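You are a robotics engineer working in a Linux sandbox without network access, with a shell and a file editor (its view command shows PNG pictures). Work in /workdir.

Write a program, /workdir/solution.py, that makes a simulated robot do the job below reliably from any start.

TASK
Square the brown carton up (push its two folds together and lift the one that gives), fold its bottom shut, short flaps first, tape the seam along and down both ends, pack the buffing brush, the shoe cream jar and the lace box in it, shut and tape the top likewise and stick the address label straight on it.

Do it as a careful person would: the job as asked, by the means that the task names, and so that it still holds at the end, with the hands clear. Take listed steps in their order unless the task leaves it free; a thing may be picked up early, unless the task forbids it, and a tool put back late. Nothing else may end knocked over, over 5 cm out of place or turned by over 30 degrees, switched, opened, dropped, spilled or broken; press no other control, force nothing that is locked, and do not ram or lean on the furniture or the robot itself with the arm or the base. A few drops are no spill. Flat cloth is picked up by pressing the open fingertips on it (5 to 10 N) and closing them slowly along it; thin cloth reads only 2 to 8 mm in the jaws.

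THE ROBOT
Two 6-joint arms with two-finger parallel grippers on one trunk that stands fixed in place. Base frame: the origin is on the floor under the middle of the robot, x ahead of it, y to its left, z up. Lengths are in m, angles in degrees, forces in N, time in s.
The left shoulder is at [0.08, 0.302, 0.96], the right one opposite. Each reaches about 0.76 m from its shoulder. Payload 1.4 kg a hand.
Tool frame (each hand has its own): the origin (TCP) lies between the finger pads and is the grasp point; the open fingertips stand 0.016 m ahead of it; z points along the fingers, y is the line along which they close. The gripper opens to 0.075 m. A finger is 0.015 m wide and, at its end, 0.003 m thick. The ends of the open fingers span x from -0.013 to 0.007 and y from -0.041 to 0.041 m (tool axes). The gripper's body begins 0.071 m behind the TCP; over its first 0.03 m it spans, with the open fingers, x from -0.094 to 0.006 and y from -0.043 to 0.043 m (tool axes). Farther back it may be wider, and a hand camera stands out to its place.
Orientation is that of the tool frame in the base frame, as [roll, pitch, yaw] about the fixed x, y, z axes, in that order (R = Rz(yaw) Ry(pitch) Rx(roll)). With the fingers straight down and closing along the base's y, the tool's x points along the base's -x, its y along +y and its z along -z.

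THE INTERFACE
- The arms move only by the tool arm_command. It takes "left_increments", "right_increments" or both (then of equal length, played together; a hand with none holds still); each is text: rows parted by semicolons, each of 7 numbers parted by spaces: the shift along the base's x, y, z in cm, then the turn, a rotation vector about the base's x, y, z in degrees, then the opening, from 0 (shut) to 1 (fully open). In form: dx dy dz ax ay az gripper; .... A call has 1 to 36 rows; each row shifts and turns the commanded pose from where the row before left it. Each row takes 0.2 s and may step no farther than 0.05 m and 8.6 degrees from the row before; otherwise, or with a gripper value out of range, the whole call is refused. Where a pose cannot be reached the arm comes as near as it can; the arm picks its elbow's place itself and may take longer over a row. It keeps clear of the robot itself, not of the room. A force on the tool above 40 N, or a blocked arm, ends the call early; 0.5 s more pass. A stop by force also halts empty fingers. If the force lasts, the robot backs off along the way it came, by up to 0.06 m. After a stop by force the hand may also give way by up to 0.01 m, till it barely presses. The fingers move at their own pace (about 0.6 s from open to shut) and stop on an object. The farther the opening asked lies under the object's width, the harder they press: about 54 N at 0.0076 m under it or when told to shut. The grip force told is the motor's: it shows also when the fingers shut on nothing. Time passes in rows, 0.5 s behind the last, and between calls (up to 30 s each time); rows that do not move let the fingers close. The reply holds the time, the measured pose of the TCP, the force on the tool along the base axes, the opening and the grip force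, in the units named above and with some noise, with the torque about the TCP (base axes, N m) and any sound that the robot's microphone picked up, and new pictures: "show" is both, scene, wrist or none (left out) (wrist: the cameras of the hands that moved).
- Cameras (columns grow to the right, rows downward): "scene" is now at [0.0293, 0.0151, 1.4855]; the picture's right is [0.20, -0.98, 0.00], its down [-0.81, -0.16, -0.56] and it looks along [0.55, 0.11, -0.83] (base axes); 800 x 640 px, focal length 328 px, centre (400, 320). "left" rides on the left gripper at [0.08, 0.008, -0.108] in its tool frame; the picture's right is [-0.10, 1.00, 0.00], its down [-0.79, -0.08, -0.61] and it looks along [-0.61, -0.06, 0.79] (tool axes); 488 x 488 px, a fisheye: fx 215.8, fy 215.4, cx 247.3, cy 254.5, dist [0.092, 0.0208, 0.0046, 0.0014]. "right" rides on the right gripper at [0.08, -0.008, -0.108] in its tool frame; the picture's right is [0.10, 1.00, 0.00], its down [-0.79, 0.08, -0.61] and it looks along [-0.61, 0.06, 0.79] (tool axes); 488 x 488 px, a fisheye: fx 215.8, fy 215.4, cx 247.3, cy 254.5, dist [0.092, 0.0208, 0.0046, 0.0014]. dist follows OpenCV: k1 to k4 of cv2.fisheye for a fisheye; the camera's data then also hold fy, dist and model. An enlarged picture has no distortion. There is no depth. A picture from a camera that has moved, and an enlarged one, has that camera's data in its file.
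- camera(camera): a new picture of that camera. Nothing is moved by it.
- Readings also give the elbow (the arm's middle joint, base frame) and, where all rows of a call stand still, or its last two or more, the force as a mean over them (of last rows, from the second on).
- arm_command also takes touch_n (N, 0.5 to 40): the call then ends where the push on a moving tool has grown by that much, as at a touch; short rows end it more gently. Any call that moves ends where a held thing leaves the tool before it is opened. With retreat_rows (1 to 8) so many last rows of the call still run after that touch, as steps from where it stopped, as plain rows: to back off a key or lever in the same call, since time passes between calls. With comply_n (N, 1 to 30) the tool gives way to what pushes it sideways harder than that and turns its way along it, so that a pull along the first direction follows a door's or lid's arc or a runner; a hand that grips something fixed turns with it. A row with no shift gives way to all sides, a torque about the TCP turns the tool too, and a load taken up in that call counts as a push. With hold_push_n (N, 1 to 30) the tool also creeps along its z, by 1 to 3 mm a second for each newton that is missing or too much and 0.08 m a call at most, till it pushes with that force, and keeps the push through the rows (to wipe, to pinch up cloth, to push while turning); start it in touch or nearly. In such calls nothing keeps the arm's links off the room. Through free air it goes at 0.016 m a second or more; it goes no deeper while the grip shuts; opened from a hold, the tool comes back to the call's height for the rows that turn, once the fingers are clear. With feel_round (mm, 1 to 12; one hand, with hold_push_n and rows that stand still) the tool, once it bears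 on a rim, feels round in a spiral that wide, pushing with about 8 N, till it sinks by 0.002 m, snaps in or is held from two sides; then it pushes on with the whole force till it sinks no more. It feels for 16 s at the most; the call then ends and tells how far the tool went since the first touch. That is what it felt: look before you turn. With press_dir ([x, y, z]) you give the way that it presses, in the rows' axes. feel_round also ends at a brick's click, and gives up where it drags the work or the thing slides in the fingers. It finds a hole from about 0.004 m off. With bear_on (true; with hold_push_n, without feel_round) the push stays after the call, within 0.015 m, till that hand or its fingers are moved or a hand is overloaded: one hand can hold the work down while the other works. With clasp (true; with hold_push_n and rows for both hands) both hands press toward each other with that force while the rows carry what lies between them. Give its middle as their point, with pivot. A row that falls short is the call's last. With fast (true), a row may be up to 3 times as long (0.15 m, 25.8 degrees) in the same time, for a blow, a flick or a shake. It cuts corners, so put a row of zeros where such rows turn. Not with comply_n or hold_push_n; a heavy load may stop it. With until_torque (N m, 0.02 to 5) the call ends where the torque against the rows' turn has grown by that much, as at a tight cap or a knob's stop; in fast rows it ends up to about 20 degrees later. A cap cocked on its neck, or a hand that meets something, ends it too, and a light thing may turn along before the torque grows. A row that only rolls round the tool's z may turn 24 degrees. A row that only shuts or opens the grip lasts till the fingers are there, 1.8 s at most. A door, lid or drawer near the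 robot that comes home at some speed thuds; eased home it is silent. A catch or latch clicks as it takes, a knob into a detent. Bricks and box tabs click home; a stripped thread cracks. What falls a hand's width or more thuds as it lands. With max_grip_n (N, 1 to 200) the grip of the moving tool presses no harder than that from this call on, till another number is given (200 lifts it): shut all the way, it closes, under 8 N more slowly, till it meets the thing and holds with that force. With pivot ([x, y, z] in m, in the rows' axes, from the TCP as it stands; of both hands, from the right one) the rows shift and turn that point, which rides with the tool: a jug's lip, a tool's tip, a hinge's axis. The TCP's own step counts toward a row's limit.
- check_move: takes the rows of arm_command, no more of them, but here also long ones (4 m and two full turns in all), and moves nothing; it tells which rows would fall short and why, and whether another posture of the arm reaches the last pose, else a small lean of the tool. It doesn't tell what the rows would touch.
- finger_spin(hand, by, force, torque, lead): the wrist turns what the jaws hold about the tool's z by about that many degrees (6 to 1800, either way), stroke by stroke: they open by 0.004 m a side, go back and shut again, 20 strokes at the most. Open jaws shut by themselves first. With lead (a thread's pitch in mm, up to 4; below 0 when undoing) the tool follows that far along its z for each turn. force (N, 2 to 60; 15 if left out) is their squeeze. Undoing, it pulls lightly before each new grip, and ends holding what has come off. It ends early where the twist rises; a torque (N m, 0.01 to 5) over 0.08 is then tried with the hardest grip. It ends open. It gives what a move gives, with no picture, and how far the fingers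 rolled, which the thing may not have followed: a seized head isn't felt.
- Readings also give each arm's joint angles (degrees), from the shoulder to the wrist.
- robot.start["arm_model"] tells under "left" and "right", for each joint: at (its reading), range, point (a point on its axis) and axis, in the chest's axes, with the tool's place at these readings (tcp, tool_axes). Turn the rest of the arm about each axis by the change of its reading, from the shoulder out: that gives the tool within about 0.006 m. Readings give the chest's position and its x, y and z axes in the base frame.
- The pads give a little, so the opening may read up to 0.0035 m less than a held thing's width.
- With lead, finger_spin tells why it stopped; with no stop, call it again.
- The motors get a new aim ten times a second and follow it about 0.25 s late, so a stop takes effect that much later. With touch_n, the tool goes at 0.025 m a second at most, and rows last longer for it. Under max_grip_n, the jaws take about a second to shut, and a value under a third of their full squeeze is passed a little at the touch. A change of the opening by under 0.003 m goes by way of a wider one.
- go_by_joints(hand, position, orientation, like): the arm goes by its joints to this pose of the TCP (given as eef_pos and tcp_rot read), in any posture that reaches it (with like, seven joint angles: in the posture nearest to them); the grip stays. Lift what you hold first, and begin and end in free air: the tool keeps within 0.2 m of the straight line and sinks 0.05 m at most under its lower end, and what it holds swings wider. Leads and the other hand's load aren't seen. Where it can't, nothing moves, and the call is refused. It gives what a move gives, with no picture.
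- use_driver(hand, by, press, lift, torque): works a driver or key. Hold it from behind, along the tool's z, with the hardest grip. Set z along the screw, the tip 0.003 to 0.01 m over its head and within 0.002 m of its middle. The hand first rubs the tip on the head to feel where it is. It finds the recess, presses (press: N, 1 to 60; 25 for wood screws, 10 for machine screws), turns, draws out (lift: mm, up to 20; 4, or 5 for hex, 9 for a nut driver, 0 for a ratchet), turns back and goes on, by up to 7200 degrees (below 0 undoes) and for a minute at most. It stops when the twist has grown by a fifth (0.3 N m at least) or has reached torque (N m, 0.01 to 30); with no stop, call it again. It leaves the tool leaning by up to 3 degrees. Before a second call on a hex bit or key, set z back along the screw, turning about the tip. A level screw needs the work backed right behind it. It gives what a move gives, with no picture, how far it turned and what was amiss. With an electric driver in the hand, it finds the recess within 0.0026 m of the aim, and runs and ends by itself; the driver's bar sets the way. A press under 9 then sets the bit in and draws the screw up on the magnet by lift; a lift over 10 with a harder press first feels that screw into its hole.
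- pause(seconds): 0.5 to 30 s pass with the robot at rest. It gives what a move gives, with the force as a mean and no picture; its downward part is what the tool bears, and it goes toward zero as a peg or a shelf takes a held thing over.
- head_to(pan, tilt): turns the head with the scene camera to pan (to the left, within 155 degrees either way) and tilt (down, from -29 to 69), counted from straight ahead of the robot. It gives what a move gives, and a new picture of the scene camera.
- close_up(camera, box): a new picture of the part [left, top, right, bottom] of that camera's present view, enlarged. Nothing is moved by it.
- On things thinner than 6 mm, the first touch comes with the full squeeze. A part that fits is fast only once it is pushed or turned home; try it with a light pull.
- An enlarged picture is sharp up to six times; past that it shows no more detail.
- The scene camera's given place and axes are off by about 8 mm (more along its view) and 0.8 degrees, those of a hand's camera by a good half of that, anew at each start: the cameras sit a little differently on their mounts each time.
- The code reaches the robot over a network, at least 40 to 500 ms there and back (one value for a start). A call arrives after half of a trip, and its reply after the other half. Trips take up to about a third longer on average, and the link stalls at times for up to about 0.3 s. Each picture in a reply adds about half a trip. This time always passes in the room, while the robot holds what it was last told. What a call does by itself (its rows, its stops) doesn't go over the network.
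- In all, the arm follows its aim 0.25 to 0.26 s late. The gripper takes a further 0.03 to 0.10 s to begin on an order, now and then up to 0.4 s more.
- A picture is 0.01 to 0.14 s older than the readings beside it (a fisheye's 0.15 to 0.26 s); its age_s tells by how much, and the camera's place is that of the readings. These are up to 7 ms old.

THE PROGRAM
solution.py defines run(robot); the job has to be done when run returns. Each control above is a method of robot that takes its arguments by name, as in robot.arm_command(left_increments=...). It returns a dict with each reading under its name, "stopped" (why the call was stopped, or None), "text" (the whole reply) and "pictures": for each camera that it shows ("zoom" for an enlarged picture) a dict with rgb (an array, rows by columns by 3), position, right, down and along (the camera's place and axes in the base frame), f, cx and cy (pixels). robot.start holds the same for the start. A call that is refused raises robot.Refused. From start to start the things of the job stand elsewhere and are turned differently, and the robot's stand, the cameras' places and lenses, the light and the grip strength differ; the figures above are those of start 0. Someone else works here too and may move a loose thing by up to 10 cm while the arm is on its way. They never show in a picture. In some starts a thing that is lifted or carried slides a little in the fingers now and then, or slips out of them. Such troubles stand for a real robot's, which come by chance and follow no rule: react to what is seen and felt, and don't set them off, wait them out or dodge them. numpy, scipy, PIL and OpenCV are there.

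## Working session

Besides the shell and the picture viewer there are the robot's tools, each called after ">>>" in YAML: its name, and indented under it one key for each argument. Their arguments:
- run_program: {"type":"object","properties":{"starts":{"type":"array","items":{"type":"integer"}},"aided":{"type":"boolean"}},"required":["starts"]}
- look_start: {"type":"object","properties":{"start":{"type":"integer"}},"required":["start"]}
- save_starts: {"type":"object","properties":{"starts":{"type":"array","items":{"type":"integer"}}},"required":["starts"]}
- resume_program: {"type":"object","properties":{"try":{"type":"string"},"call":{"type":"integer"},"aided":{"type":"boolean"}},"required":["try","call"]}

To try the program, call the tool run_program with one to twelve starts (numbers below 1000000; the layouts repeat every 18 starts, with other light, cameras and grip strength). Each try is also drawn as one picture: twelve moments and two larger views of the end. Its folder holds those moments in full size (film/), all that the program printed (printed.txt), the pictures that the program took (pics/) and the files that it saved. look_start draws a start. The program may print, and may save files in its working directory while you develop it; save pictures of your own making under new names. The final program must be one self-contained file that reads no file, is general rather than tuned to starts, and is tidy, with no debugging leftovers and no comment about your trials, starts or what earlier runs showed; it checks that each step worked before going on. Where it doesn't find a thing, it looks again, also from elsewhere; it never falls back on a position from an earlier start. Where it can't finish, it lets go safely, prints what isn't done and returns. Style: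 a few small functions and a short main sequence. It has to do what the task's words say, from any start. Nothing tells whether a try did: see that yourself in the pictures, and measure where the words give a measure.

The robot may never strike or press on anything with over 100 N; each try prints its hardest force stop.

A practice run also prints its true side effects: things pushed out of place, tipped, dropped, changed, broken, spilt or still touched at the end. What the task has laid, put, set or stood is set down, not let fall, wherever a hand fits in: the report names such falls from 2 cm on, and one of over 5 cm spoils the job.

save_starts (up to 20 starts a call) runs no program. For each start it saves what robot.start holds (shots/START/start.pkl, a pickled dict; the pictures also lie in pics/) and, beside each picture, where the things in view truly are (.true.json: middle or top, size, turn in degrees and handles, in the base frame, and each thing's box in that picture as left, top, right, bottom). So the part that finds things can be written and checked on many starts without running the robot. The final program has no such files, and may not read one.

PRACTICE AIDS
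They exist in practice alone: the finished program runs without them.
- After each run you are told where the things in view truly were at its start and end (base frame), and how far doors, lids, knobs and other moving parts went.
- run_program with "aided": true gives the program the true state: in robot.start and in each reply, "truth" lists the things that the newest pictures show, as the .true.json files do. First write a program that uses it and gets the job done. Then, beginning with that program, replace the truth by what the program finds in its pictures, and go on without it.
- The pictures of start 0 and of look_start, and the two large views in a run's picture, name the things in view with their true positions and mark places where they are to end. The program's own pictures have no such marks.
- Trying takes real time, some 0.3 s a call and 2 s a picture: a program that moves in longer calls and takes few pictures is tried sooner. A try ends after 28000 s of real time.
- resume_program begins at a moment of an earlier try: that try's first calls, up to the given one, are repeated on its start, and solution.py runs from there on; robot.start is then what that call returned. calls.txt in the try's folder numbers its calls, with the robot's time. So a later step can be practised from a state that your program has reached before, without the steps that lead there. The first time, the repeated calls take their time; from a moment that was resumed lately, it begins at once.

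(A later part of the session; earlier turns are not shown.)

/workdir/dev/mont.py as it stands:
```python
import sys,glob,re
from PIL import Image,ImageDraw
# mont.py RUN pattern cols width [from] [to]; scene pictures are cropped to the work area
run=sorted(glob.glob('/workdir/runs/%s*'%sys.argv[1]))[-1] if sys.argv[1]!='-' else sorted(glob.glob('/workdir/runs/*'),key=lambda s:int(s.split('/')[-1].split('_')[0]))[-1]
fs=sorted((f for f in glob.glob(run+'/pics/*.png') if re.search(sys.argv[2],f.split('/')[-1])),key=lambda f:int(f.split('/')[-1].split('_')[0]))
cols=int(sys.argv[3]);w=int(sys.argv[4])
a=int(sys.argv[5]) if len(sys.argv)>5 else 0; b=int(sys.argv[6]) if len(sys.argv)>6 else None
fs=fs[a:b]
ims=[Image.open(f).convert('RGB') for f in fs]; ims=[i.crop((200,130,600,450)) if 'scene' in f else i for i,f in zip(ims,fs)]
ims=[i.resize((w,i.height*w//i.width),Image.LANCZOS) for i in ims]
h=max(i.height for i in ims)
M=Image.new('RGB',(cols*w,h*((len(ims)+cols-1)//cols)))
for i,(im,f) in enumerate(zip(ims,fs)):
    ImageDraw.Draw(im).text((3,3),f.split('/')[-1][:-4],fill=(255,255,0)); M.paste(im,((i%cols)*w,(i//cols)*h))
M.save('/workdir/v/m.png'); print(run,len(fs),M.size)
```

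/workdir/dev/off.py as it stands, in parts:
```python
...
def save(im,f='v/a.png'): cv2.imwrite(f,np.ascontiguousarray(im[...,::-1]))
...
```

```bash
cd /workdir; cat src/10_arms*
```

```text
# ---------------------------------------------------------------- the arms

LIMITS = np.array([[-148, 173], [-88, 118], [2, 175], [-88, 88], [2, 178], [-118, 118]], float)
STIFFNESS = vec(80, 80, 80, 10, 10, 10)             # of the motors, N m / rad
FLEX = vec(0, 0.05, 0.05, 0.6, 1.3, 1.3)            # give that the motors don't see, degrees / N m
MOST_GIVE = 0.108, 0.46                             # in a push: m at the tool, rad at a joint
FRICTION = vec(0.25, 0.55, 0.6, 0.45, 0.4, 0.33)    # how far a moving joint trails its aim
TCP, TIP = np.zeros(3), vec(-0.003, 0, 0.016)       # points in the tool frame
CAMERA, CHEST_CORNER = vec(0.08, 0, -0.108), vec(0.19, 0, 0.865)
OPENING = 0.075
READY = vec(-7, 3, 104, 73, 90, 0)                  # joint angles: over the table's near edge
ASIDE = vec(-78, 10, 96, 74, 90, 0)                 # joint angles: out of the head camera's view


def chain(hand, q):
    """Points on the six joints, their axes, and the tool's place and axes at the angles q."""
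    s = SIDE[hand]
    out = vec(cos(q[0]), -s * sin(q[0]), 0)
    side = vec(-out[1], out[0], 0)

    def leaning(degrees):
        return sin(degrees) * out + cos(degrees) * Z

    shoulder = vec(0.06, 0.3 * s, 0.96) + 0.02 * out
    elbow = shoulder + 0.264 * leaning(q[1])
    wrist = elbow + 0.245 * leaning(q[1] + q[2]) + 0.06 * leaning(q[1] + q[2] - 90)
    ahead, under = leaning(sum(q[1:4])), leaning(sum(q[1:4]) + 90)
    knuckle = wrist + 0.074 * ahead
    z = sin(q[4]) * ahead - s * cos(q[4]) * side
    R = frame(z, rot(z, -s * q[5]) @ under)
    points = np.array([shoulder - 0.02 * out, shoulder, elbow, wrist, knuckle, knuckle])
    axes = np.array([-s * Z, side, side, side, -s * under, -s * z])
    return points, axes, knuckle + R @ vec(0.044, 0, 0.1663), R


def tool_pose(hand, q):
    return chain(hand, q)[2:]


def jacobian(hand, q, at):
    """How far the tool's point `at` moves for each radian of each joint."""
    points, axes, p, R = chain(hand, q)
    return np.cross(axes, p + R @ at - points).T


def joints_for(hand, p, R, slack=0):
    """The joint angles for a tool pose, or None if it is farther out of reach than the slack."""
    s = SIDE[hand]
    w = p - R @ vec(0.044, 0, 0.1663) - vec(0.06, 0.3 * s, 0.96)
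    out = unit(vec(w[0], w[1], 0))
    z = R[:, 2]
    dip = bearing((z @ out, -z[2]))
    swing = np.degrees(np.arcsin(np.clip(z @ vec(-out[1], out[0], 0), -1, 1)))
    r, h = w @ out - 0.02 - 0.074 * cos(dip), w[2] + 0.074 * sin(dip)
    upper, lower = 0.264, np.hypot(0.245, 0.06)
    if not upper - lower < np.hypot(r, h) < upper + lower + slack:
        return None
    c = min((r * r + h * h - upper ** 2 - lower ** 2) / (2 * upper * lower), cos(300 * slack))
    bend = np.degrees(np.arccos(c))
    shoulder = bearing((h, r)) - bearing((upper + lower * c, lower * sin(bend)))
    elbow = bend + bearing((0.245, 0.06))
    under = -sin(dip) * out - cos(dip) * Z
    roll = bearing((under @ R[:, 0], -under @ R[:, 1]))
    return vec(-s * bearing(w), shoulder, elbow, dip - shoulder - elbow + 90, 90 + s * swing,
               -s * roll)


def margin(hand, p, R, error=0):
    """The least room at a tool pose: for the joints in degrees, for the camera in 2 mm."""
    q = joints_for(hand, p, R)
    if q is None:
        return -99
    camera = p + R @ CAMERA
    x, _, z = camera - CHEST_CORNER
    gap = min(max(x, z), norm(camera - (0.08, 0.3 * SIDE[hand], 0.96)) - 0.095)
    return min(*(q - error - LIMITS[:, 0]), *(LIMITS[:, 1] - q + error), q[2] - 22, 500 * gap)


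def hand_balls(hand, p, R, grip):
    """Rows of x, y, z and radius that together fill a hand and its forearm."""
    half = grip * OPENING / 2
    balls = [(x, s * (half + y), z, r) for s in (1, -1) for x, y, z, r in (
        (-0.003, 0.002, 0.01, 0.006), (-0.03, 0.008, -0.025, 0.012),
        (-0.075, 0.016, -0.058, 0.014), (-0.006, 0.016, -0.058, 0.014))]
    balls += [(x, y, -0.086, 0.017) for x in (-0.08, -0.044, -0.008) for y in (-0.028, 0.028)]
    balls += [(-0.044, 0, -0.125, 0.035), (-0.044, 0, -0.166, 0.045), (*CAMERA, 0.02)]
    balls = np.array(balls)
    balls[:, :3] = p + balls[:, :3] @ R.T
    (_, _, elbow, wrist, knuckle, _), axes = chain(hand, joints_for(hand, p, R))[:2]
    motor = knuckle + 0.08 * SIDE[hand] * axes[4]
    return np.vstack([balls, (*motor, 0.045), (*wrist, 0.045), (*mix(wrist, elbow, 0.3), 0.04)])


def distance(points, place, blocks):
    """How far each point is from blocks that stand at a place; below zero inside of them."""
    own = place.own(points)
    beyond = np.array([np.maximum(b.min(0) - own, own - b.max(0)) for b in blocks])
    return (norm(np.maximum(beyond, 0)) + np.minimum(beyond.max(-1), 0)).min(0)


def clearance(balls, places):
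    """The least gap between balls and the things that stand at these places."""
    return min(((distance(balls[:, :3], place, thing.bulk) - balls[:, 3]).min()
                for thing, place in places.items()), default=1)


def to(p=None, R=None, grip=None, push=None, at=None, finger=None):
    """A waypoint: the tool's point `at` (on one finger, if named) goes to p and pushes so hard.

    Whatever is left out stays as it was.
    """
    given = dict(p=p, R=R, grip=grip, push=push, at=at, finger=finger)
    return {key: value for key, value in given.items() if value is not None}


class Arm:
    """One soft arm: where it truly is, and what to tell it so that it gets and pushes somewhere."""

    def __init__(self, hand, reply):
        self.hand = hand
        self.error = np.zeros(9)            # of the readings: six joint angles and a shift
        self.bend = np.zeros(6)
        self.at, self.finger, self.load = TCP, 0, None
        self.grip = 0 if reply[hand + '_grip_force'] > 5 else reply[hand + '_finger_gap'] / OPENING
        self.read(reply)
        self.reset()

    def read(self, reply):
        turned = Rotation.from_euler('xyz', reply[self.hand + '_tcp_rot'], degrees=True)
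        self.reading = np.array(reply[self.hand + '_eef_pos']), turned.as_matrix()
        q = joints_for(self.hand, *self.reading)
        self.read_q = np.delete(reply[self.hand + '_joint angles'], 2) if q is None else q
        self.true_q = self.read_q + self.error[:6] + self.bend
        self.true_p, self.true_R = self.pose(self.true_q)
        self.gap = reply[self.hand + '_finger_gap']

    def pose(self, q):
        p, R = tool_pose(self.hand, q)
        return p + self.error[6:], R

    def rest(self):
        """Takes the place where the arm is as its aim."""
        self.p, self.R, self.q = self.now(), self.true_R, self.true_q
        self.push, self.bias, self.way = np.zeros(3), np.zeros(6), np.zeros(6)

    def reset(self):
        """Takes the place where the arm is as its last command, too."""
        self.told = self.reading
        self.rest()

    def point(self):
        return self.at + Y * self.finger * self.grip * OPENING / 2

    def now(self):
        return self.true_p + self.true_R @ self.point()

    def lag(self):
        return self.p - self.now()

    def use(self, at=None, finger=None):
        """Makes another point of the tool the one that is steered."""
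        old = self.point()
        if at is not None:
            self.at, self.finger = at, 0
        if finger is not None:
            self.finger = finger
        self.p = self.p + self.R @ (self.point() - old)

    def solve(self, p, R):
        q = joints_for(self.hand, p - R @ self.point() - self.error[6:], R, slack=0.025)
        require(q is not None, f'the {self.hand} arm cannot reach so far')
        return q

    def stiffness(self):
        J = jacobian(self.hand, self.q, self.point())
        return np.linalg.inv(J @ (J / STIFFNESS).T)

    def command(self):
        """The pose and opening to ask for, allowing for friction, load and the push."""
        q = self.solve(self.p, self.R)
        self.way = np.where(abs(q - self.q) > 0.03, np.sign(q - self.q), self.way)
        self.q = q
        torque = jacobian(self.hand, q, self.point()).T @ self.push
        give = torque / STIFFNESS
        gives = vec(norm(jacobian(self.hand, q, TCP) @ give), abs(give).max())
        torque /= max(1, *gives / MOST_GIVE)
        if self.load is not None:
            weight, centre = self.load
            torque += jacobian(self.hand, q, centre)[2] * weight
        self.bend = -FLEX * torque
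        asked = (q - self.error[:6] - self.bend + self.bias + self.way * FRICTION
                 + np.degrees(torque / STIFFNESS))
        asked = np.clip(asked, LIMITS[:, 0] + 0.3, LIMITS[:, 1] - 0.3)
        return (*tool_pose(self.hand, asked), min(self.grip, 1))

    def correct(self, joints=6):
        """Shifts the command by what the first so many joints have fallen short."""
        short = (self.q - self.true_q) * (np.arange(6) < joints)
        reverses = (abs(short) > 0.12) & (short * self.way < 0)
        self.bias = self.bias + 0.8 * short + 0.6 * reverses * self.way * FRICTION
        self.way = np.where(reverses, -self.way, self.way)
        return self.command()


class Bot:
    """Both arms and the cameras."""

    def __init__(self, robot, places):
        self.robot, self.places = robot, places
        self.reply = robot.pause(seconds=0.5)
        self.arms = {hand: Arm(hand, self.reply) for hand in SIDE}
        self.left, self.right = self.arms.values()
        self.mounts = {camera: np.zeros(6) for camera in ('scene', *SIDE)}
        self.overview = None

    def go(self, left=None, right=None, speed=0.2, spin=50, **options):
        """Takes one or both hands through a waypoint or a list of them, in step."""
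        paths = {hand: [path] if isinstance(path, dict) else path
                 for hand, path in zip(SIDE, (left, right)) if path is not None}
        rows = {hand: [] for hand in paths}
        for i in range(max(map(len, paths.values()))):
            legs = {hand: self.leg(hand, path[i] if i < len(path) else {})
                    for hand, path in paths.items()}
            count = max(max(norm(new.p - old.p) / (0.2 * speed),
                            norm(turn_between(old.R, new.R)) / (0.2 * spin),
                            norm(new.push - old.push) / 3,
                            6 * abs((new.grip - old.grip) * self.arms[hand].finger))
                        for hand, (old, new) in legs.items())
            for t, hand in product(np.linspace(0, 1, int(count) + 2)[1:], legs):
                arm, (old, new) = self.arms[hand], legs[hand]
                arm.R = from_rotvec(turn_between(old.R, new.R) * t) @ old.R
                arm.p, arm.grip = mix(old.p, new.p, t), mix(old.grip, new.grip, t)
                arm.push = mix(old.push, new.push, t)
                rows[hand].append(arm.command())
        self.send(rows, **options)

    def leg(self, hand, waypoint):
        arm = self.arms[hand]
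        arm.use(waypoint.get('at'), waypoint.get('finger'))
        old = Aim(arm.p, arm.R, arm.grip, arm.push)
        return old, old._replace(**{key: waypoint[key] for key in Aim._fields if key in waypoint})

    def move(self, hand, *path, **options):
        self.go(**{hand: list(path)}, **options)

    def together(self, pose, *steps, **options):
        """Takes both hands through the waypoints that pose(hand, *step) gives."""
        self.go(*([pose(hand, *step) for step in steps] for hand in SIDE), **options)

    def travel(self, left=None, right=None):
        """Takes free hands to a waypoint, or to joint angles, by turning each joint evenly."""
        legs = {}
        for arm, goal in zip(self.arms.values(), (left, right)):
            if isinstance(goal, dict):
                arm.use(goal.get('at'), goal.get('finger'))
                arm.grip = goal.get('grip', arm.grip)
                goal = arm.solve(goal['p'], goal['R'])
            if goal is not None:
                legs[arm] = arm.q, goal
        count = int(max(abs(end - start).max() for start, end in legs.values()) / 11) + 2
        rows = {arm.hand: [] for arm in legs}
        for arm, (start, end) in legs.items():
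            for p, arm.R in self.hopping(arm, np.linspace(start, end, count)):
                arm.p, arm.push = p + arm.R @ arm.point(), FREE
                rows[arm.hand].append(arm.command())
        self.send(rows)

    def hopping(self, arm, postures):
        """The tool's poses after the first, raised where the arm would come too near a thing."""
        poses = [arm.pose(q) for q in postures]
        balls = [hand_balls(arm.hand, *tool_pose(arm.hand, q), arm.grip) for q in postures]
        gaps = [clearance(some, self.places) for some in balls]
        enough = min(0.02, gaps[0], gaps[-1])
        rises = vec(*(next((up for up in np.arange(0, 0.07, 0.01) if gap >= enough
                            or clearance(some + (0, 0, up, 0), self.places) >= enough), 0)
                      for some, gap in zip(balls, gaps)))
        steps = np.arange(len(poses))
        rises = (rises - 0.015 * abs(steps - steps[:, None])).max(1)
        return [(p + Z * rise, R) for (p, R), rise in zip(poses, rises)][1:] + poses[-1:]

    def settle(self, *hands, tries=1, within=0.0012):
        """Brings hands nearer to their aims, unless something seems to hold them up."""
        for _ in range(tries):
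            rows = {hand: [self.arms[hand].correct()] for hand in hands or SIDE
                    if within < norm(self.arms[hand].lag()) < 0.018}
            if rows:
                self.send(rows)

    def send(self, rows, **options):
        lines = {hand: [] for hand in rows}
        for commands in zip(*rows.values()):
            steps = [np.r_[100 * (p - self.arms[hand].told[0]),
                           turn_between(self.arms[hand].told[1], R)]
                     for hand, (p, R, _) in zip(rows, commands)]
            parts = 1 + int(max(max(norm(step[:3]) / 4.9, norm(step[3:]) / 8.5) for step in steps))
            for hand, step, (p, R, grip) in zip(rows, steps, commands):
                lines[hand] += [' '.join(f'{x:.4f}' for x in (*step / parts, grip))] * parts
                self.arms[hand].told = p, R
        for i in range(0, len(lines[hand]), 36):
            texts = {hand + '_increments': ';'.join(lines[hand][i:i + 36]) for hand in lines}
            self.take(self.robot.arm_command(**texts, **options))

    def take(self, reply):
        self.reply = reply
        for arm in self.arms.values():
            arm.read(reply)
        if reply['stopped'] or 'out of reach' in reply['text']:
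            for arm in self.arms.values():
                arm.reset()
            raise Failed(reply['stopped'] or 'a pose was out of reach')

    def pause(self, seconds):
        self.take(self.robot.pause(seconds=seconds))

    def heard(self, sound):
        lines = self.reply['text'].split('\n')
        return any(line.startswith('heard') and sound in line for line in lines)

    def view(self, picture, camera):
        if camera == 'scene':
            return View(picture).mounted(self.mounts[camera])
        arm = self.arms[camera]
        view = View(picture).carried(arm.reading, (arm.true_p, arm.true_R))
        return view.mounted(self.mounts[camera])

    def look(self, point, radius):
        """An enlarged picture of a place, from the head."""
        width, height = self.overview.size
        half = np.clip(self.overview.f * radius / norm(point - self.overview.position), 54, 300)
        half = vec(half * width / height, half)
        middle = np.clip(self.overview.project(point), half, vec(width, height) - half)
        box = [int(x) for x in (*(middle - half), *(middle + half))]
        return self.view(self.robot.close_up(camera='scene', box=box)['pictures']['zoom'], 'scene')

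    def look_from(self, hand):
        return self.view(self.robot.camera(camera=hand)['pictures'][hand], hand)


Aim = namedtuple('Aim', 'p R grip push')
FREE = np.zeros(3)
```

```bash
cd /workdir; python3 dev/mont.py 098_start116 '^(457|468|487|493)_' 4 400; cp v/m.png v/m1.png; python3 dev/mont.py 098_start117 '^(4[1-6][0-9])_zoom' 4 400; python3 -c "
from PIL import Image
a=Image.open('/workdir/v/m1.png');b=Image.open('/workdir/v/m.png');M=Image.new('RGB',(1600,a.height+b.height));M.paste(a,(0,0));M.paste(b,(0,a.height));M.save('/workdir/v/m.png')"; sed -n 360,416p runs/098_start117/calls.txt | tr '\n' ';'
```

```text
/workdir/runs/098_start116 4 (1600, 400)
/workdir/runs/098_start117 11 (1600, 960)
360 584.3 s arm_command;361 588.3 s arm_command;362 588.3 s close_up;363 589.3 s close_up;364 595.0 s arm_command;365 595.8 s arm_command;366 597.5 s arm_command;367 601.5 s arm_command;368 603.9 s arm_command;369 606.9 s arm_command;370 606.9 s close_up;371 607.7 s close_up;372 613.0 s arm_command;373 614.0 s arm_command;374 614.8 s arm_command;375 616.9 s arm_command;376 621.5 s arm_command;377 623.5 s arm_command;378 626.0 s arm_command;379 630.4 s arm_command;380 630.5 s close_up;381 630.6 s close_up;382 632.2 s arm_command;383 633.4 s arm_command;384 634.1 s arm_command;385 635.3 s arm_command;386 636.4 s arm_command;387 637.4 s arm_command;388 637.4 s close_up;389 642.8 s arm_command;390 643.7 s arm_command;391 644.5 s arm_command;392 646.7 s arm_command;393 651.2 s arm_command;394 653.0 s arm_command;395 655.6 s arm_command;396 660.0 s arm_command;397 660.0 s close_up;398 660.2 s close_up;399 660.5 s close_up;400 664.7 s arm_command;401 665.8 s arm_command;402 666.6 s arm_command;403 668.7 s arm_command;404 673.3 s arm_command;405 675.1 s arm_command;406 677.7 s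 arm_command;407 682.1 s arm_command;408 682.2 s close_up;409 682.3 s close_up;410 684.7 s arm_command;411 685.5 s arm_command;412 686.3 s arm_command;413 687.3 s pause;414 687.4 s camera;415 688.9 s arm_command;416 689.6 s arm_command;
```

View /workdir/v/m.png

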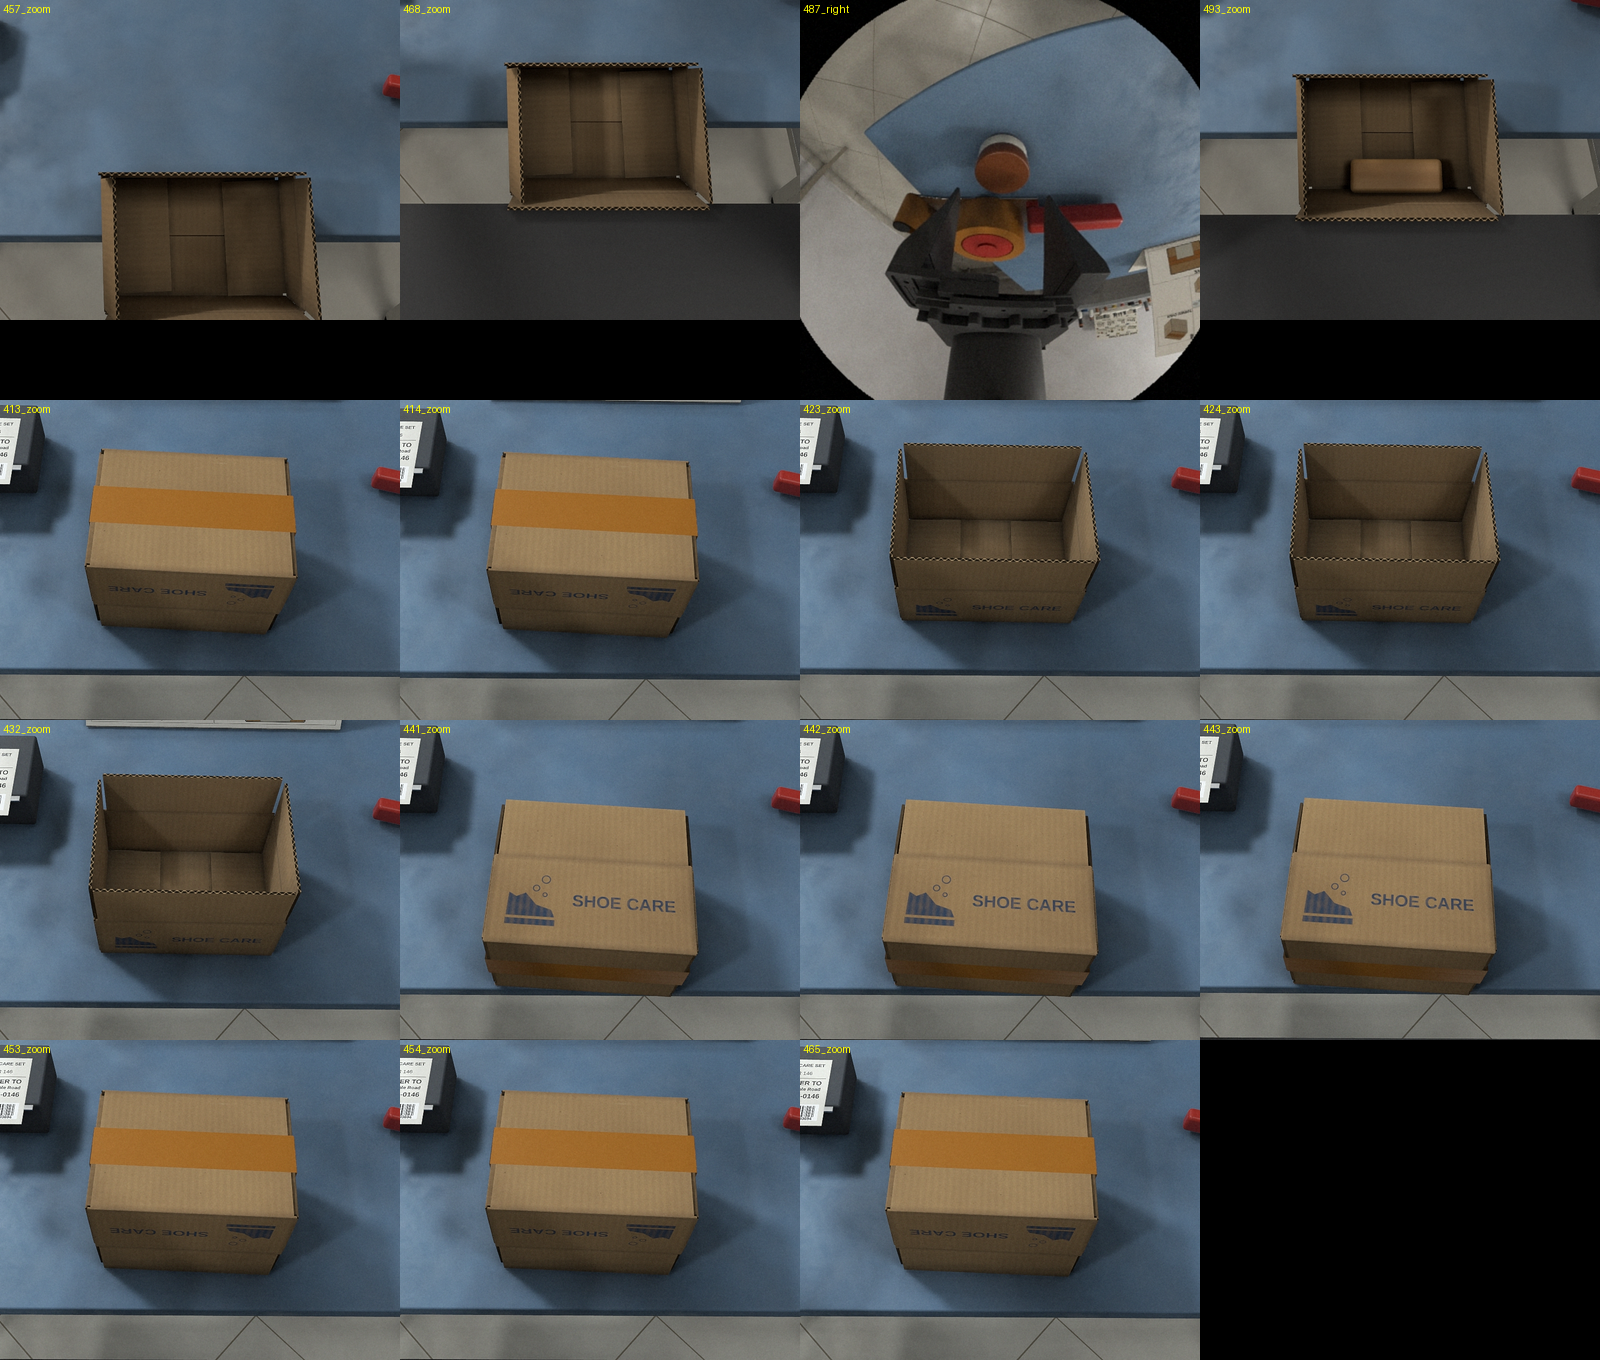

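```bash
cd /workdir; cat src/30_find*; python3 dev/mont.py 098_start116 '^(4[2-5][0-9])_zoom' 4 400; sed -n 375,416p runs/098_start116/calls.txt | tr '\n' ';'
```

```text
# ---------------------------------------------------------------- finding things

def block(length, width, low, high, x=0, y=0):
    return np.array(list(product(x + length * vec(-0.5, 0, 0.5), y + width * vec(-0.5, 0, 0.5),
                                 (low, high))))


def disc(radius, low, high, x=0, y=0):
    return np.array([(x + radius * cos(a), y + radius * sin(a), z)
                     for a in range(0, 360, 15) for z in (low, high)])


class Place(namedtuple('Place', 'x y yaw z', defaults=[0])):
    """Level axes on the table, or z above it."""

    @property
    def axes(self):
        return rot(Z, self.yaw)

    def placed(self, points):
        return vec(self.x, self.y, TABLE + self.z) + points @ self.axes.T

    def at(self, x=0, y=0, z=0):
        return self.placed(vec(x, y, z))

    def own(self, points):
        return (points - self.at()) @ self.axes

    def towards(self, other, t):
        return Place(*mix(vec(*self), vec(*other), t))

    def near(self, other, distance, degrees):
        return norm(self.own(other.at())[:2]) < distance and abs(self.yaw - other.yaw) < degrees


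@dataclass(eq=False)
class Thing:
    name: str
    colour: str
    period: int         # it looks the same after a turn by so much
    parts: list         # convex, and all of that colour
    bulk: list          # blocks that hold all of it
    ground: str = 'table'       # the colour round the parts


FLAT = Thing('flat carton', 'card', 180, [block(0.254, 0.366, 0.004, 0.0125)],
             [block(0.254, 0.37, 0, 0.0125)])
BRUSH = Thing('buffing brush', 'card', 180, [block(0.117, 0.039, 0.018, 0.033)],
              [block(0.12, 0.042, 0, 0.034)])
JAR = Thing('shoe cream jar', 'lid', 10, [disc(0.0255, 0.028, 0.041)],
            [block(0.048, 0.048, 0, 0.041)])
LACES = Thing('lace box', 'yellow', 180, [block(0.085, 0.045, 0, 0.024)],
              [block(0.085, 0.045, 0, 0.024)])
LABEL = Thing('address label', 'white', 180, [block(0.114, 0.076, 0.075, 0.075)],
              [block(0.118, 0.12, 0, 0.075, 0.026), block(0.114, 0.076, 0.07, 0.075)], 'grey')
GUN = Thing('tape gun', 'red', 360, [disc(0.0365, 0.0555, 0.0555, 0.037, 0.0095),
                                     block(0.128, 0.019, 0.014, 0.044, -0.086, -0.018)],
            [block(0.108, 0.108, 0, 0.058, 0.037, 0.0085),
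             block(0.13, 0.024, 0, 0.046, -0.087, -0.018),
             block(0.08, 0.06, 0, 0.058, 0.115, -0.035)])

HALF_LENGTH, HALF_WIDTH = 0.1136, 0.0785        # of the carton's outside
LONG_HINGE, SHORT_HINGE, FLAP = 0.0765, 0.1117, 0.0765
OPEN_END, SHUT_END = 0.127, 0.055               # how far these are from the walls' middle
SPRUNG = 53                                     # the fold of a long flap that was shut and let go
HINGES = 0, 0.1765, 0, 0.1025                   # how high the upper ones are after each tip


def lying(far_end, lean):
    """The carton on its side, open towards the robot, its short walls leaning to the left."""
    body = block(OPEN_END + far_end, 2 * HALF_LENGTH, 0, 2 * HALF_WIDTH, (far_end - OPEN_END) / 2)
    shear = np.outer(body[:, 2], vec(0, sin(lean), cos(lean) - 1))
    return [body + shear - Y * HALF_WIDTH * sin(lean)]


def standing(hinge, *folds):
    """The standing carton with its near, far, right and left upper flap folded in so far."""
    parts = [block(2 * HALF_WIDTH, 2 * HALF_LENGTH, 0, hinge + 0.002)]
    for fold, turn in zip(folds, (0, 180, 90, 270)):
        out, half = (SHORT_HINGE, LONG_HINGE) if turn % 180 else (LONG_HINGE, SHORT_HINGE)
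        flap = block(0.004, 2 * half, 0, FLAP) @ rot(Y, fold).T + vec(-out, 0, hinge)
        parts.append(flap @ rot(Z, turn).T)
    return parts


def table_blue(view):
    r, g, b = cv2.split(np.float32(view.rgb))
    bluish = (b > 1.15 * r) & (b > 1.02 * g) & (g > 1.05 * r) & (g > 40)
    require(bluish.sum() > 500, 'the table is not in view')
    return np.median(view.rgb[bluish], 0)


def filled(outlines, shape):
    mask = np.zeros(shape, np.uint8)
    for outline in outlines:
        cv2.fillConvexPoly(mask, cv2.convexHull(np.int32(outline * 16)), 1, shift=4)
    return mask


def climb(score, start, steps, rounds=5):
    """Goes uphill from the start, one number or two at a time, in ever shorter steps."""
    x, best = vec(*start), score(vec(*start))
    single = np.diag(steps)[np.flatnonzero(steps)]
    moves = [*single, *(a + s * b for i, a in enumerate(single[:3]) for b in single[:i]
                        for s in (1, -1))]
    for scale in 0.5 ** np.arange(rounds):
        better = True
        while better:
            better = False
            for move, sign in product(moves, (scale, -scale)):
                while (value := score(x + sign * move)) > best:
                    x, best, better = x + sign * move, value, True
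    return x


class Sight:
    """The colours in a view, with the table's blue as the measure of the light."""

    def __init__(self, view, blue=None):
        self.view = view
        blue = table_blue(view) if blue is None else blue
        rgb = cv2.GaussianBlur(view.rgb, (0, 0), 0.8)
        balanced = np.float32(rgb * vec(0.8, 1, 1.2) / blue)
        hue, sat, value = cv2.split(cv2.cvtColor(balanced, cv2.COLOR_RGB2HSV))
        hue = wrap(hue - 60) + 60
        table = (hue > 170) & (sat > 0.12) & (value > 0.4) & (rgb.min(2) < 225)
        white = (sat < 0.25) & (value > 1.4) & ~table
        card = (hue > 22) & (hue < 48) & (sat > 0.2) & (sat < 0.6) & (value > 0.25)
        tape = (hue > 20) & (hue < 42) & (sat > 0.58)
        red = (abs(hue) < 11) & (sat > 0.35)
        masks = dict(table=table, white=white, card=card, tape=tape, red=red, carton=card | tape,
                     lit=card & (value > 0.9), grey=(sat < 0.25) & ~white & ~table,
                     lid=(hue > 9) & (hue < 26) & (sat > 0.17),
                     yellow=(hue > 39) & (hue < 70) & (sat > 0.2) | white)
        self.masks = {name: np.float32(mask) for name, mask in masks.items()}

    def table_top(self):
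        """A mask of the table top with all that is on it."""
        blue = cv2.erode(np.uint8(self.masks['table']), np.ones((7, 7)))
        patches = cv2.connectedComponents(blue)[1]
        sizes = np.bincount(patches[patches > 0], minlength=2)
        large = np.argwhere((sizes > 0.1 * sizes.max())[patches])[:, ::-1]
        require(len(large), 'the table is not in view')
        return np.float32(cv2.dilate(filled([large], blue.shape), np.ones((7, 7))))

    def from_above(self, image, height, cell=0.004):
        """An image redrawn as the plan of a level plane, and the place of each cell."""
        x, y = np.meshgrid(np.arange(0.1, 0.9, cell), np.arange(-0.75, 0.75, cell), indexing='ij')
        points = np.dstack([x, y, np.full_like(x, TABLE + height)])
        pixels = np.float32(self.view.project(points))
        pixels[(points - self.view.position) @ self.view.axes[:, 2] < 0.02] = -1
        return cv2.remap(image, pixels, None, cv2.INTER_LINEAR), points

    def table_edges(self):
        """The x of the table's near edge and the y of its right and its left edge."""
        plan, points = self.from_above(self.table_top(), 0)
        x, y = points[plan > 0.5][:, :2].T
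        beside = y[abs(x - 0.48) < 0.02]
        return x[abs(y) < 0.2].min() + 0.008, beside.min(), beside.max()

    def search(self, thing, around=None, cell=0.004):
        """Where the thing's outline best matches a patch of its colour that stands alone."""
        evidence = self.masks[thing.colour] * self.table_top() - 0.8 * self.masks[thing.ground]
        height = np.mean([part[:, 2].max() for part in thing.parts])
        plan, points = self.from_above(evidence, height, cell)
        likely = 1 if around is None else norm(around.own(points)[..., :2]) < 0.2
        reach = int(norm(np.vstack(thing.parts)[:, :2]).max() / cell) + 6
        found = []
        for yaw in range(-thing.period // 2, thing.period // 2, 10):
            if around and abs(wrap(yaw - around.yaw, thing.period)) > 60:
                continue
            outlines = [(part @ rot(Z, yaw).T)[:, 1::-1] / cell + reach for part in thing.parts]
            inside = filled(outlines, (2 * reach + 1,) * 2)
            rim = cv2.dilate(inside, np.ones((9, 9))) - cv2.dilate(inside, np.ones((3, 3)))
            kernel = inside / inside.sum() - 0.7 * rim / rim.sum()
            score = likely * cv2.filter2D(plan, -1, kernel, borderType=cv2.BORDER_CONSTANT)
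            found.append((score.max(), Place(*points.reshape(-1, 3)[score.argmax(), :2], yaw)))
        return max(found)[1]

    def covered(self, image, parts):
        """The sum of an image over the outline of convex parts, and that outline's area."""
        outlines = [self.view.project(part) for part in parts]
        corners = np.vstack(outlines)
        low, high = np.int32(np.clip([corners.min(0), corners.max(0) + 2], 0, self.view.size))
        patch = image[low[1]:high[1], low[0]:high[0]]
        if not patch.size:
            return 0, 1
        mask = filled([outline - low for outline in outlines], patch.shape)
        area = cv2.countNonZero(mask)
        return cv2.mean(patch, mask)[0] * area, max(area, 1)

    def share(self, colour, parts):
        return np.divide(*self.covered(self.masks[colour], parts))

    def spill(self, colour, parts):
        """The share of a colour in a band round the outline of the parts."""
        mask, middle = self.masks[colour], np.vstack(parts).mean(0)
        outer, inner = (self.covered(mask, [mix(middle, part, scale) for part in parts])
                        for scale in (1.3, 1.08))
        return (outer[0] - inner[0]) / max(outer[1] - inner[1], 1)

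    def fit(self, colour, shape, starts, steps, spread=np.inf):
        """The numbers for which a shape covers most of its colour and least of the table."""
        evidence = self.masks[colour] - 0.2 - 0.6 * self.masks['table']
        weight = 0.004 * self.covered(evidence, shape(vec(*starts[0])))[1]

        def score(x, start):
            stray = np.sum(((x - start) / spread) ** 2) if abs(x[2] - start[2]) < 25 else np.inf
            return self.covered(evidence, shape(x))[0] - weight * stray

        tops = [climb(lambda x: score(x, start), start, steps) for start in starts]
        return max(tops, key=lambda x: score(x, x))

    def locate(self, thing, around=None):
        """The thing's place, or None if it doesn't show."""
        def shape(x):
            return [Place(*x).placed(part) for part in thing.parts]

        x = self.fit(thing.colour, shape, [self.search(thing, around)[:3]], (0.006, 0.006, 4))
        if (self.share(thing.colour, shape(x)) < 0.65 or self.share('table', shape(x)) > 0.1
                or self.spill(thing.colour, shape(x)) > 0.3):
            return None
        return Place(x[0], x[1], wrap(x[2], thing.period))
/workdir/runs/098_start116 9 (1600, 960)
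375 632.3 s arm_command;376 633.6 s arm_command;377 634.6 s arm_command;378 635.4 s arm_command;379 637.0 s arm_command;380 641.1 s arm_command;381 641.2 s close_up;382 642.1 s close_up;383 647.8 s arm_command;384 648.6 s arm_command;385 650.5 s arm_command;386 653.7 s arm_command;387 656.1 s arm_command;388 659.2 s arm_command;389 659.3 s close_up;390 660.2 s close_up;391 665.6 s arm_command;392 666.8 s arm_command;393 667.6 s arm_command;394 669.9 s arm_command;395 674.6 s arm_command;396 676.4 s arm_command;397 679.0 s arm_command;398 683.5 s arm_command;399 683.6 s close_up;400 683.8 s close_up;401 684.2 s close_up;402 689.2 s arm_command;403 690.2 s arm_command;404 691.0 s arm_command;405 693.3 s arm_command;406 697.9 s arm_command;407 699.8 s arm_command;408 702.4 s arm_command;409 706.8 s arm_command;410 707.0 s close_up;411 707.2 s close_up;412 709.7 s arm_command;413 710.5 s arm_command;414 711.4 s arm_command;415 712.5 s pause;416 712.6 s camera;
```

View /workdir/v/m.png

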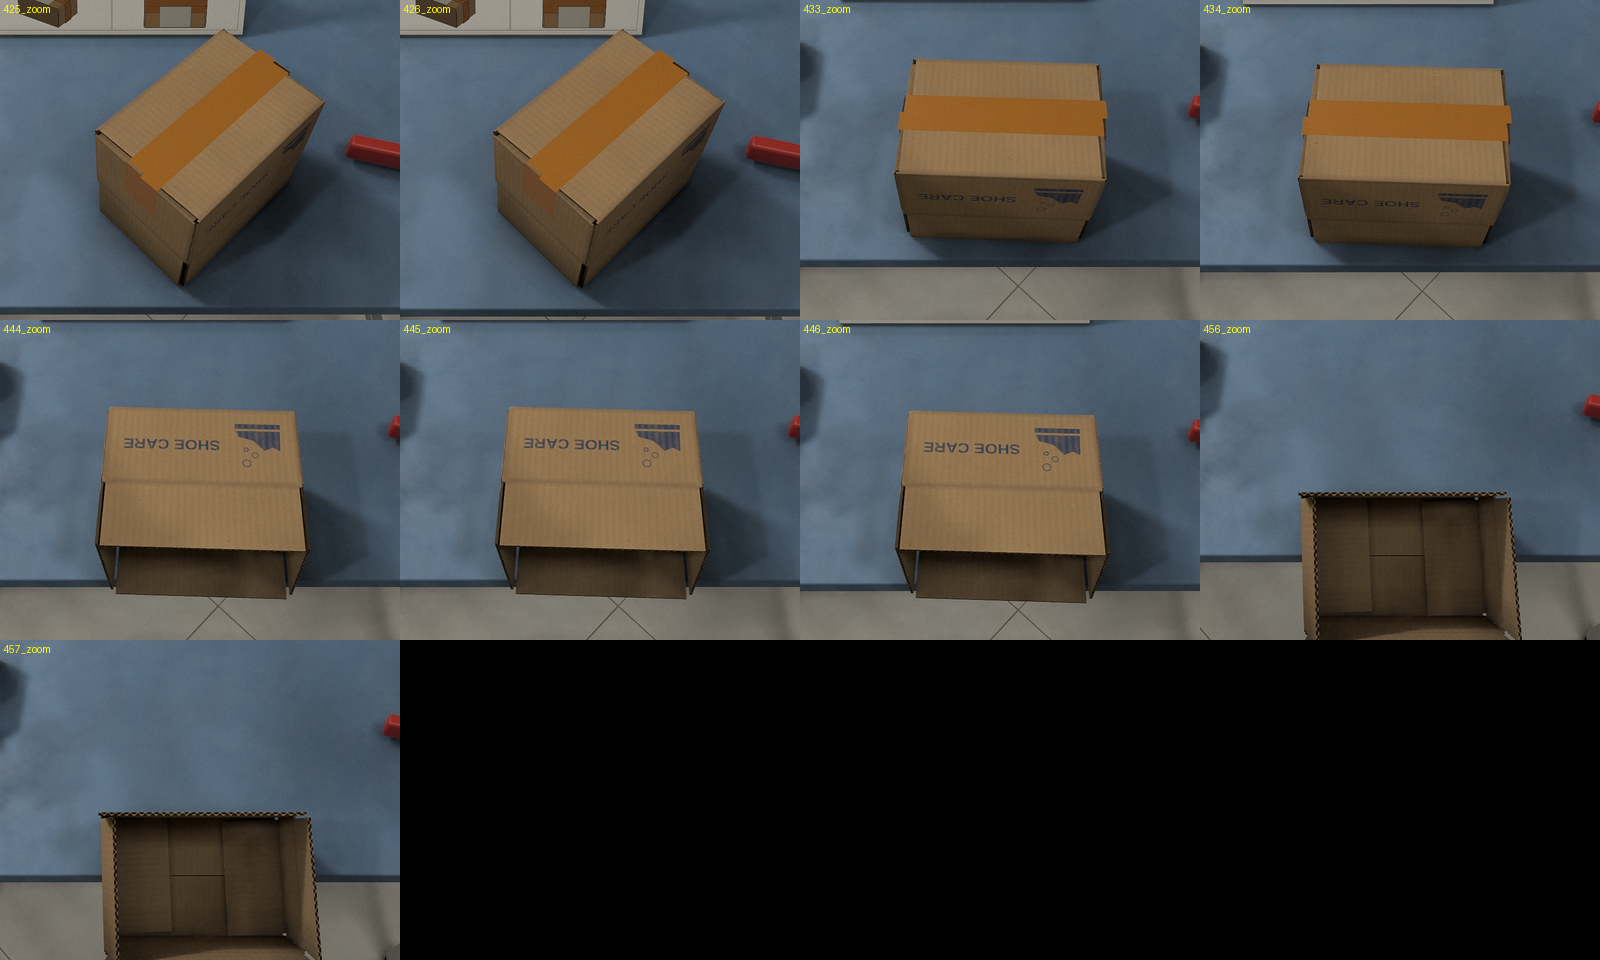

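```bash
cd /workdir; cat dev/hook.py; grep -n "STEP\|step" runs/095_start106/log.txt | head -12 | cut -c1-260
```

```text
# ---- practice only
import pickle,time,traceback,base64,zlib,copy
np.set_printoptions(precision=4,suppress=True,linewidth=200)
TRUTH={}; FRESH={}; NOW=dict(t=0,calls=0); _log=open('log.txt','w'); T0=time.time(); RESUME=None; STOP=None
def log(*a): print('[%d t%.0f]'%(NOW['calls'],NOW['t']),*a,file=_log,flush=True)
class Spy:
    def __init__(s,robot): s._r=robot; s.start=robot.start; s.Refused=robot.Refused; s.note(robot.start)
    def note(s,r):
        if r.get('truth'):
            FRESH.clear()
            for t in r['truth']: FRESH[t['name'].replace('brown carton ','')]=t
            TRUTH.update(FRESH)
    def __getattr__(s,name):
        def call(**kw):
            r=getattr(s._r,name)(**kw); NOW['calls']+=1; NOW['t']=r.get('t',NOW['t']); s.note(r)
            extra=[l for l in r['text'].split('\n') if not l.startswith(('t:','left_','right_','chest','head pan','left joints','right joints','stops so far','heard: rip'))]
            if extra and name in('arm_command','pause'): log('  >>',str(extra)[:260])
            return r
        return call
def mm(v): return ' '.join('%.0f'%(x*1e3) for x in v)
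def pl(p): return 'None' if p is None else '(%.0f %.0f %.0f)'%(p[0]*1e3,p[1]*1e3,p[2])
def rep(bot,tag=''): log(tag,' | '.join('%s %s lag %s'%(h[0],mm(a.now()),mm(a.lag())) for h,a in bot.arms.items()))
def true_of(thing):
    t=FRESH.get({'tape gun':'red tape gun'}.get(thing.name,thing.name))
    return '' if not t else 'true %s z%.0f tilt %s'%(pl((*t['centre'][:2],t['yaw'])),t['centre'][2]*1e3,t['tilt'])
def true_carton():
    c=FRESH.get('brown carton'); s=''
    if c:
        yaw=wrap(c['yaw']+90,180); p=vec(*c['centre']); up=c['tilt'] in range(80,100)
        if up: p=p+rot(Z,yaw)@X*0.0765*(1 if p[2]>0.83 else -1)
        s='true %s z%.0f tilt %s '%(pl((*p[:2],yaw)),p[2]*1e3,c['tilt'])
    return s+' '.join('%s:%.0f'%(''.join(w[0] for w in k.replace('back','K').replace(' flap','').split()),t['now']) for k,t in sorted(FRESH.items()) if 'now' in t and (abs(t['now'])>2 or k=='back wall'))
def after(owner,name,f):
    old=owner[name] if isinstance(owner,dict) else getattr(owner,name)
    def new(*a,**k):
        r=old(*a,**k); f(r,*a,**k); return r
    owner.__setitem__(name,new) if isinstance(owner,dict) else setattr(owner,name,new)
G=globals()
def _located(r,s,thing,around=None):
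    log('  locate',thing.name,'wrist' if s.view.fisheye else '',pl(r),r and '%.2f %.2f'%tuple(s.share(c,[r.placed(p) for p in thing.parts]) for c in(thing.colour,'table')),true_of(thing))
after(Sight,'locate',_located)
after(Job,'see_carton',lambda r,j,*a,**k: log('  carton',pl(j.carton),r[1].round(),'%.2f %.3f'%tuple(r[0].share(c,j.carton_parts((*j.carton[:3],*r[1]))) for c in('carton','table')),'spill %.2f'%r[0].spill('carton',j.carton_parts((*j.carton[:3],*r[1]))),true_carton()))
after(Taper,'roll',lambda r,t,q,n,press=0,**k: log('    roll %.0f %.0f e%.0f N%.1f at'%(q[0]*1e3,q[1]*1e3,q[2],press),mm(t.job.carton.own(t.arm.now())),'steer',(t.steer@t.job.carton.axes).round(1),'rips',t.rips,'RIP'*t.bot.heard('rip')))
def _gun(r,t,*a,**k):
    lid=t.job.carton
    g=None if a else FRESH.get('red tape gun'); s=''
    if g:
        c=TRUTH['brown carton']; yaw=wrap(c['yaw']+90,180); p=vec(*c['centre']); p=p+rot(Z,yaw)@X*0.0765*(1 if p[2]>0.83 else -1); tl=Place(p[0],p[1],yaw,lid.z)
        Gm=t.arm.true_R@t.hold.T; hd=vec(*g['handles'][0])-g['centre']; w=np.cross(unit(Gm@vec(-0.097,-0.018,0)),unit(hd)); s='true '+mm(tl.own(g['centre']+from_rotvec(np.degrees(w))@Gm@(ROLLER-Z*0.029)))+' tilt %s'%(np.degrees(w)@Gm).round(1)
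    log('  gun' if not a else '  touched',mm(TAPING.R@t.arm.at+TAPING.p-ROLLER),'pitch %.1f'%turn_between(t.hold,TAPING.R)[1],'now',mm(lid.own(t.arm.now())),s)
after(Taper,'see_gun',_gun); after(Taper,'touch',_gun)
after(G,'pick',lambda r,j,thing,*a: log('  picked',thing.name,'gap',j.bot.arms[r.hand].gap))
after(G,'put',lambda r,j,h,p: log('  put',pl(p)))
after(G,'take_label',lambda r,j: log('  label dip',r,j.bot.left.gap))
import sys
def _caller():
    f=sys._getframe(2)
    while f.f_code.co_name in('go','move','together','travel','settle','new','send','_sent'): f=f.f_back
    return '%s:%d'%(f.f_code.co_name,f.f_lineno)
def _off(a):
    d=norm(a.told[0]-a.reading[0]); return ' off %.0f/%.0f'%(d*1e3,norm(turn_between(a.told[1],a.reading[1]))) if d>0.07 else ''
def peek(b,tag):
    if TRUTH: b.robot.camera(camera='scene'); log('  peek',tag,true_carton(),' '.join(true_of(t) for t in (BRUSH,JAR,LACES,LABEL) if tag=='pack'))
def _together(r,b,pose,*steps,**k):
    if len(steps)==10: peek(b,'turned')
after(Bot,'together',_together)
after(G,'crack',lambda r,b,a: peek(b,'crack'))
after(G,'lower',lambda r,j,t: peek(j.bot,'pack'))
def _sent(r,b,rows,**k): log('      .',_caller(),' | '.join('%s %s lag %s g%.0f%s'%(h[0],mm(b.arms[h].now()),mm(b.arms[h].lag()),b.arms[h].gap*1e3,_off(b.arms[h])) for h in rows))
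after(Bot,'send',_sent)
_cmd=Arm.command
def _command(a):
    r=_cmd(a); q=joints_for(a.hand,*r[:2]); over=q is not None and min(*(q-LIMITS[:,0]),*(LIMITS[:,1]-q))<0.31
    if over and not getattr(a,'over',0): log('  !! limit',a.hand,q.round(),mm(a.p))
    a.over=over; return r
Arm.command=_command
def dump(job,i):
    b=job.bot; keep=b.robot,b.reply,b.overview; b.robot=None; b.reply={k:v for k,v in b.reply.items() if k!='pictures'}
    ov=b.overview and ({**b.overview.picture,'rgb':None},b.overview.size)
    st=dict(i=i,calls=NOW['calls'],job={k:v for k,v in vars(job).items() if k not in('bot','places','held','homes')},places={t.name:p for t,p in job.places.items()},homes={t.name:p for t,p in job.homes.items()},arms={h:vars(a) for h,a in b.arms.items()},mounts=b.mounts,ov=ov,reply=b.reply)
    def plain(x): return ('P',*x) if isinstance(x,Place) else {k:plain(v) for k,v in x.items()} if isinstance(x,dict) else x
    pickle.dump(plain(st),open('state%02d.pkl'%i,'wb')); b.robot,b.reply,b.overview=keep
def restore(robot,blob):
    def rich(x): return Place(*x[1:]) if isinstance(x,tuple) and len(x)==5 and isinstance(x[0],str) else {k:rich(v) for k,v in x.items()} if isinstance(x,dict) else x
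    st=min((rich(pickle.loads(zlib.decompress(base64.b64decode(b)))) for b in blob),key=lambda st:abs(st['reply']['t']-robot.start['t'])+norm(vec(*st['reply']['left_eef_pos'])-robot.start['left_eef_pos'])*100); NOW['calls']=st['calls']; job=Job(robot); b=job.bot; vars(job).update(st['job'])
    job.places.update({t:st['places'][t.name] for t in(FLAT,GUN,JAR,BRUSH,LACES,LABEL) if t.name in st['places']})
    job.homes={t:st['homes'][t.name] for t in(GUN,JAR,BRUSH,LACES) if t.name in st.get('homes',{})}
    for h,a in b.arms.items(): vars(a).update(st['arms'][h])
    b.mounts=st['mounts']; b.overview=View({**st['ov'][0],'rgb':np.zeros((*st['ov'][1][::-1],3),np.uint8)}); return job,st['i']
_Finit=Failed.__init__
def _failed(e,*a):
    _Finit(e,*a); log('FAILED',str(a)[:150],[(f.name,f.lineno) for f in traceback.extract_stack()[-7:-1] if f.name not in('require','new','take','send')])
Failed.__init__=_failed
_letgo=let_go
def let_go(job):
    rep(job.bot); job.bot.robot.camera(camera='scene'); log(true_carton()); _letgo(job)
def run(robot):
    robot=Spy(robot); job,first=restore(robot,RESUME) if RESUME and robot.start['t']>5 else (Job(robot),0)
    for i,(name,*step) in list(enumerate(STEPS))[first:STOP if first else None]:
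        if i: dump(job,i)
        log('==',i,name,'real %.0f'%(time.time()-T0))
        try: ok=carry_out(job,*step)
        except Exception: log('CRASH',traceback.format_exc()[-700:]); ok=False
        if not ok: print('GAVE UP',i,name); log('GAVE UP'); return
    if job.carton: job.sight(job.carton.at(),0.2)
    log('DONE',true_carton(),true_of(LABEL),'real %.0f'%(time.time()-T0)); print('DONE')
```

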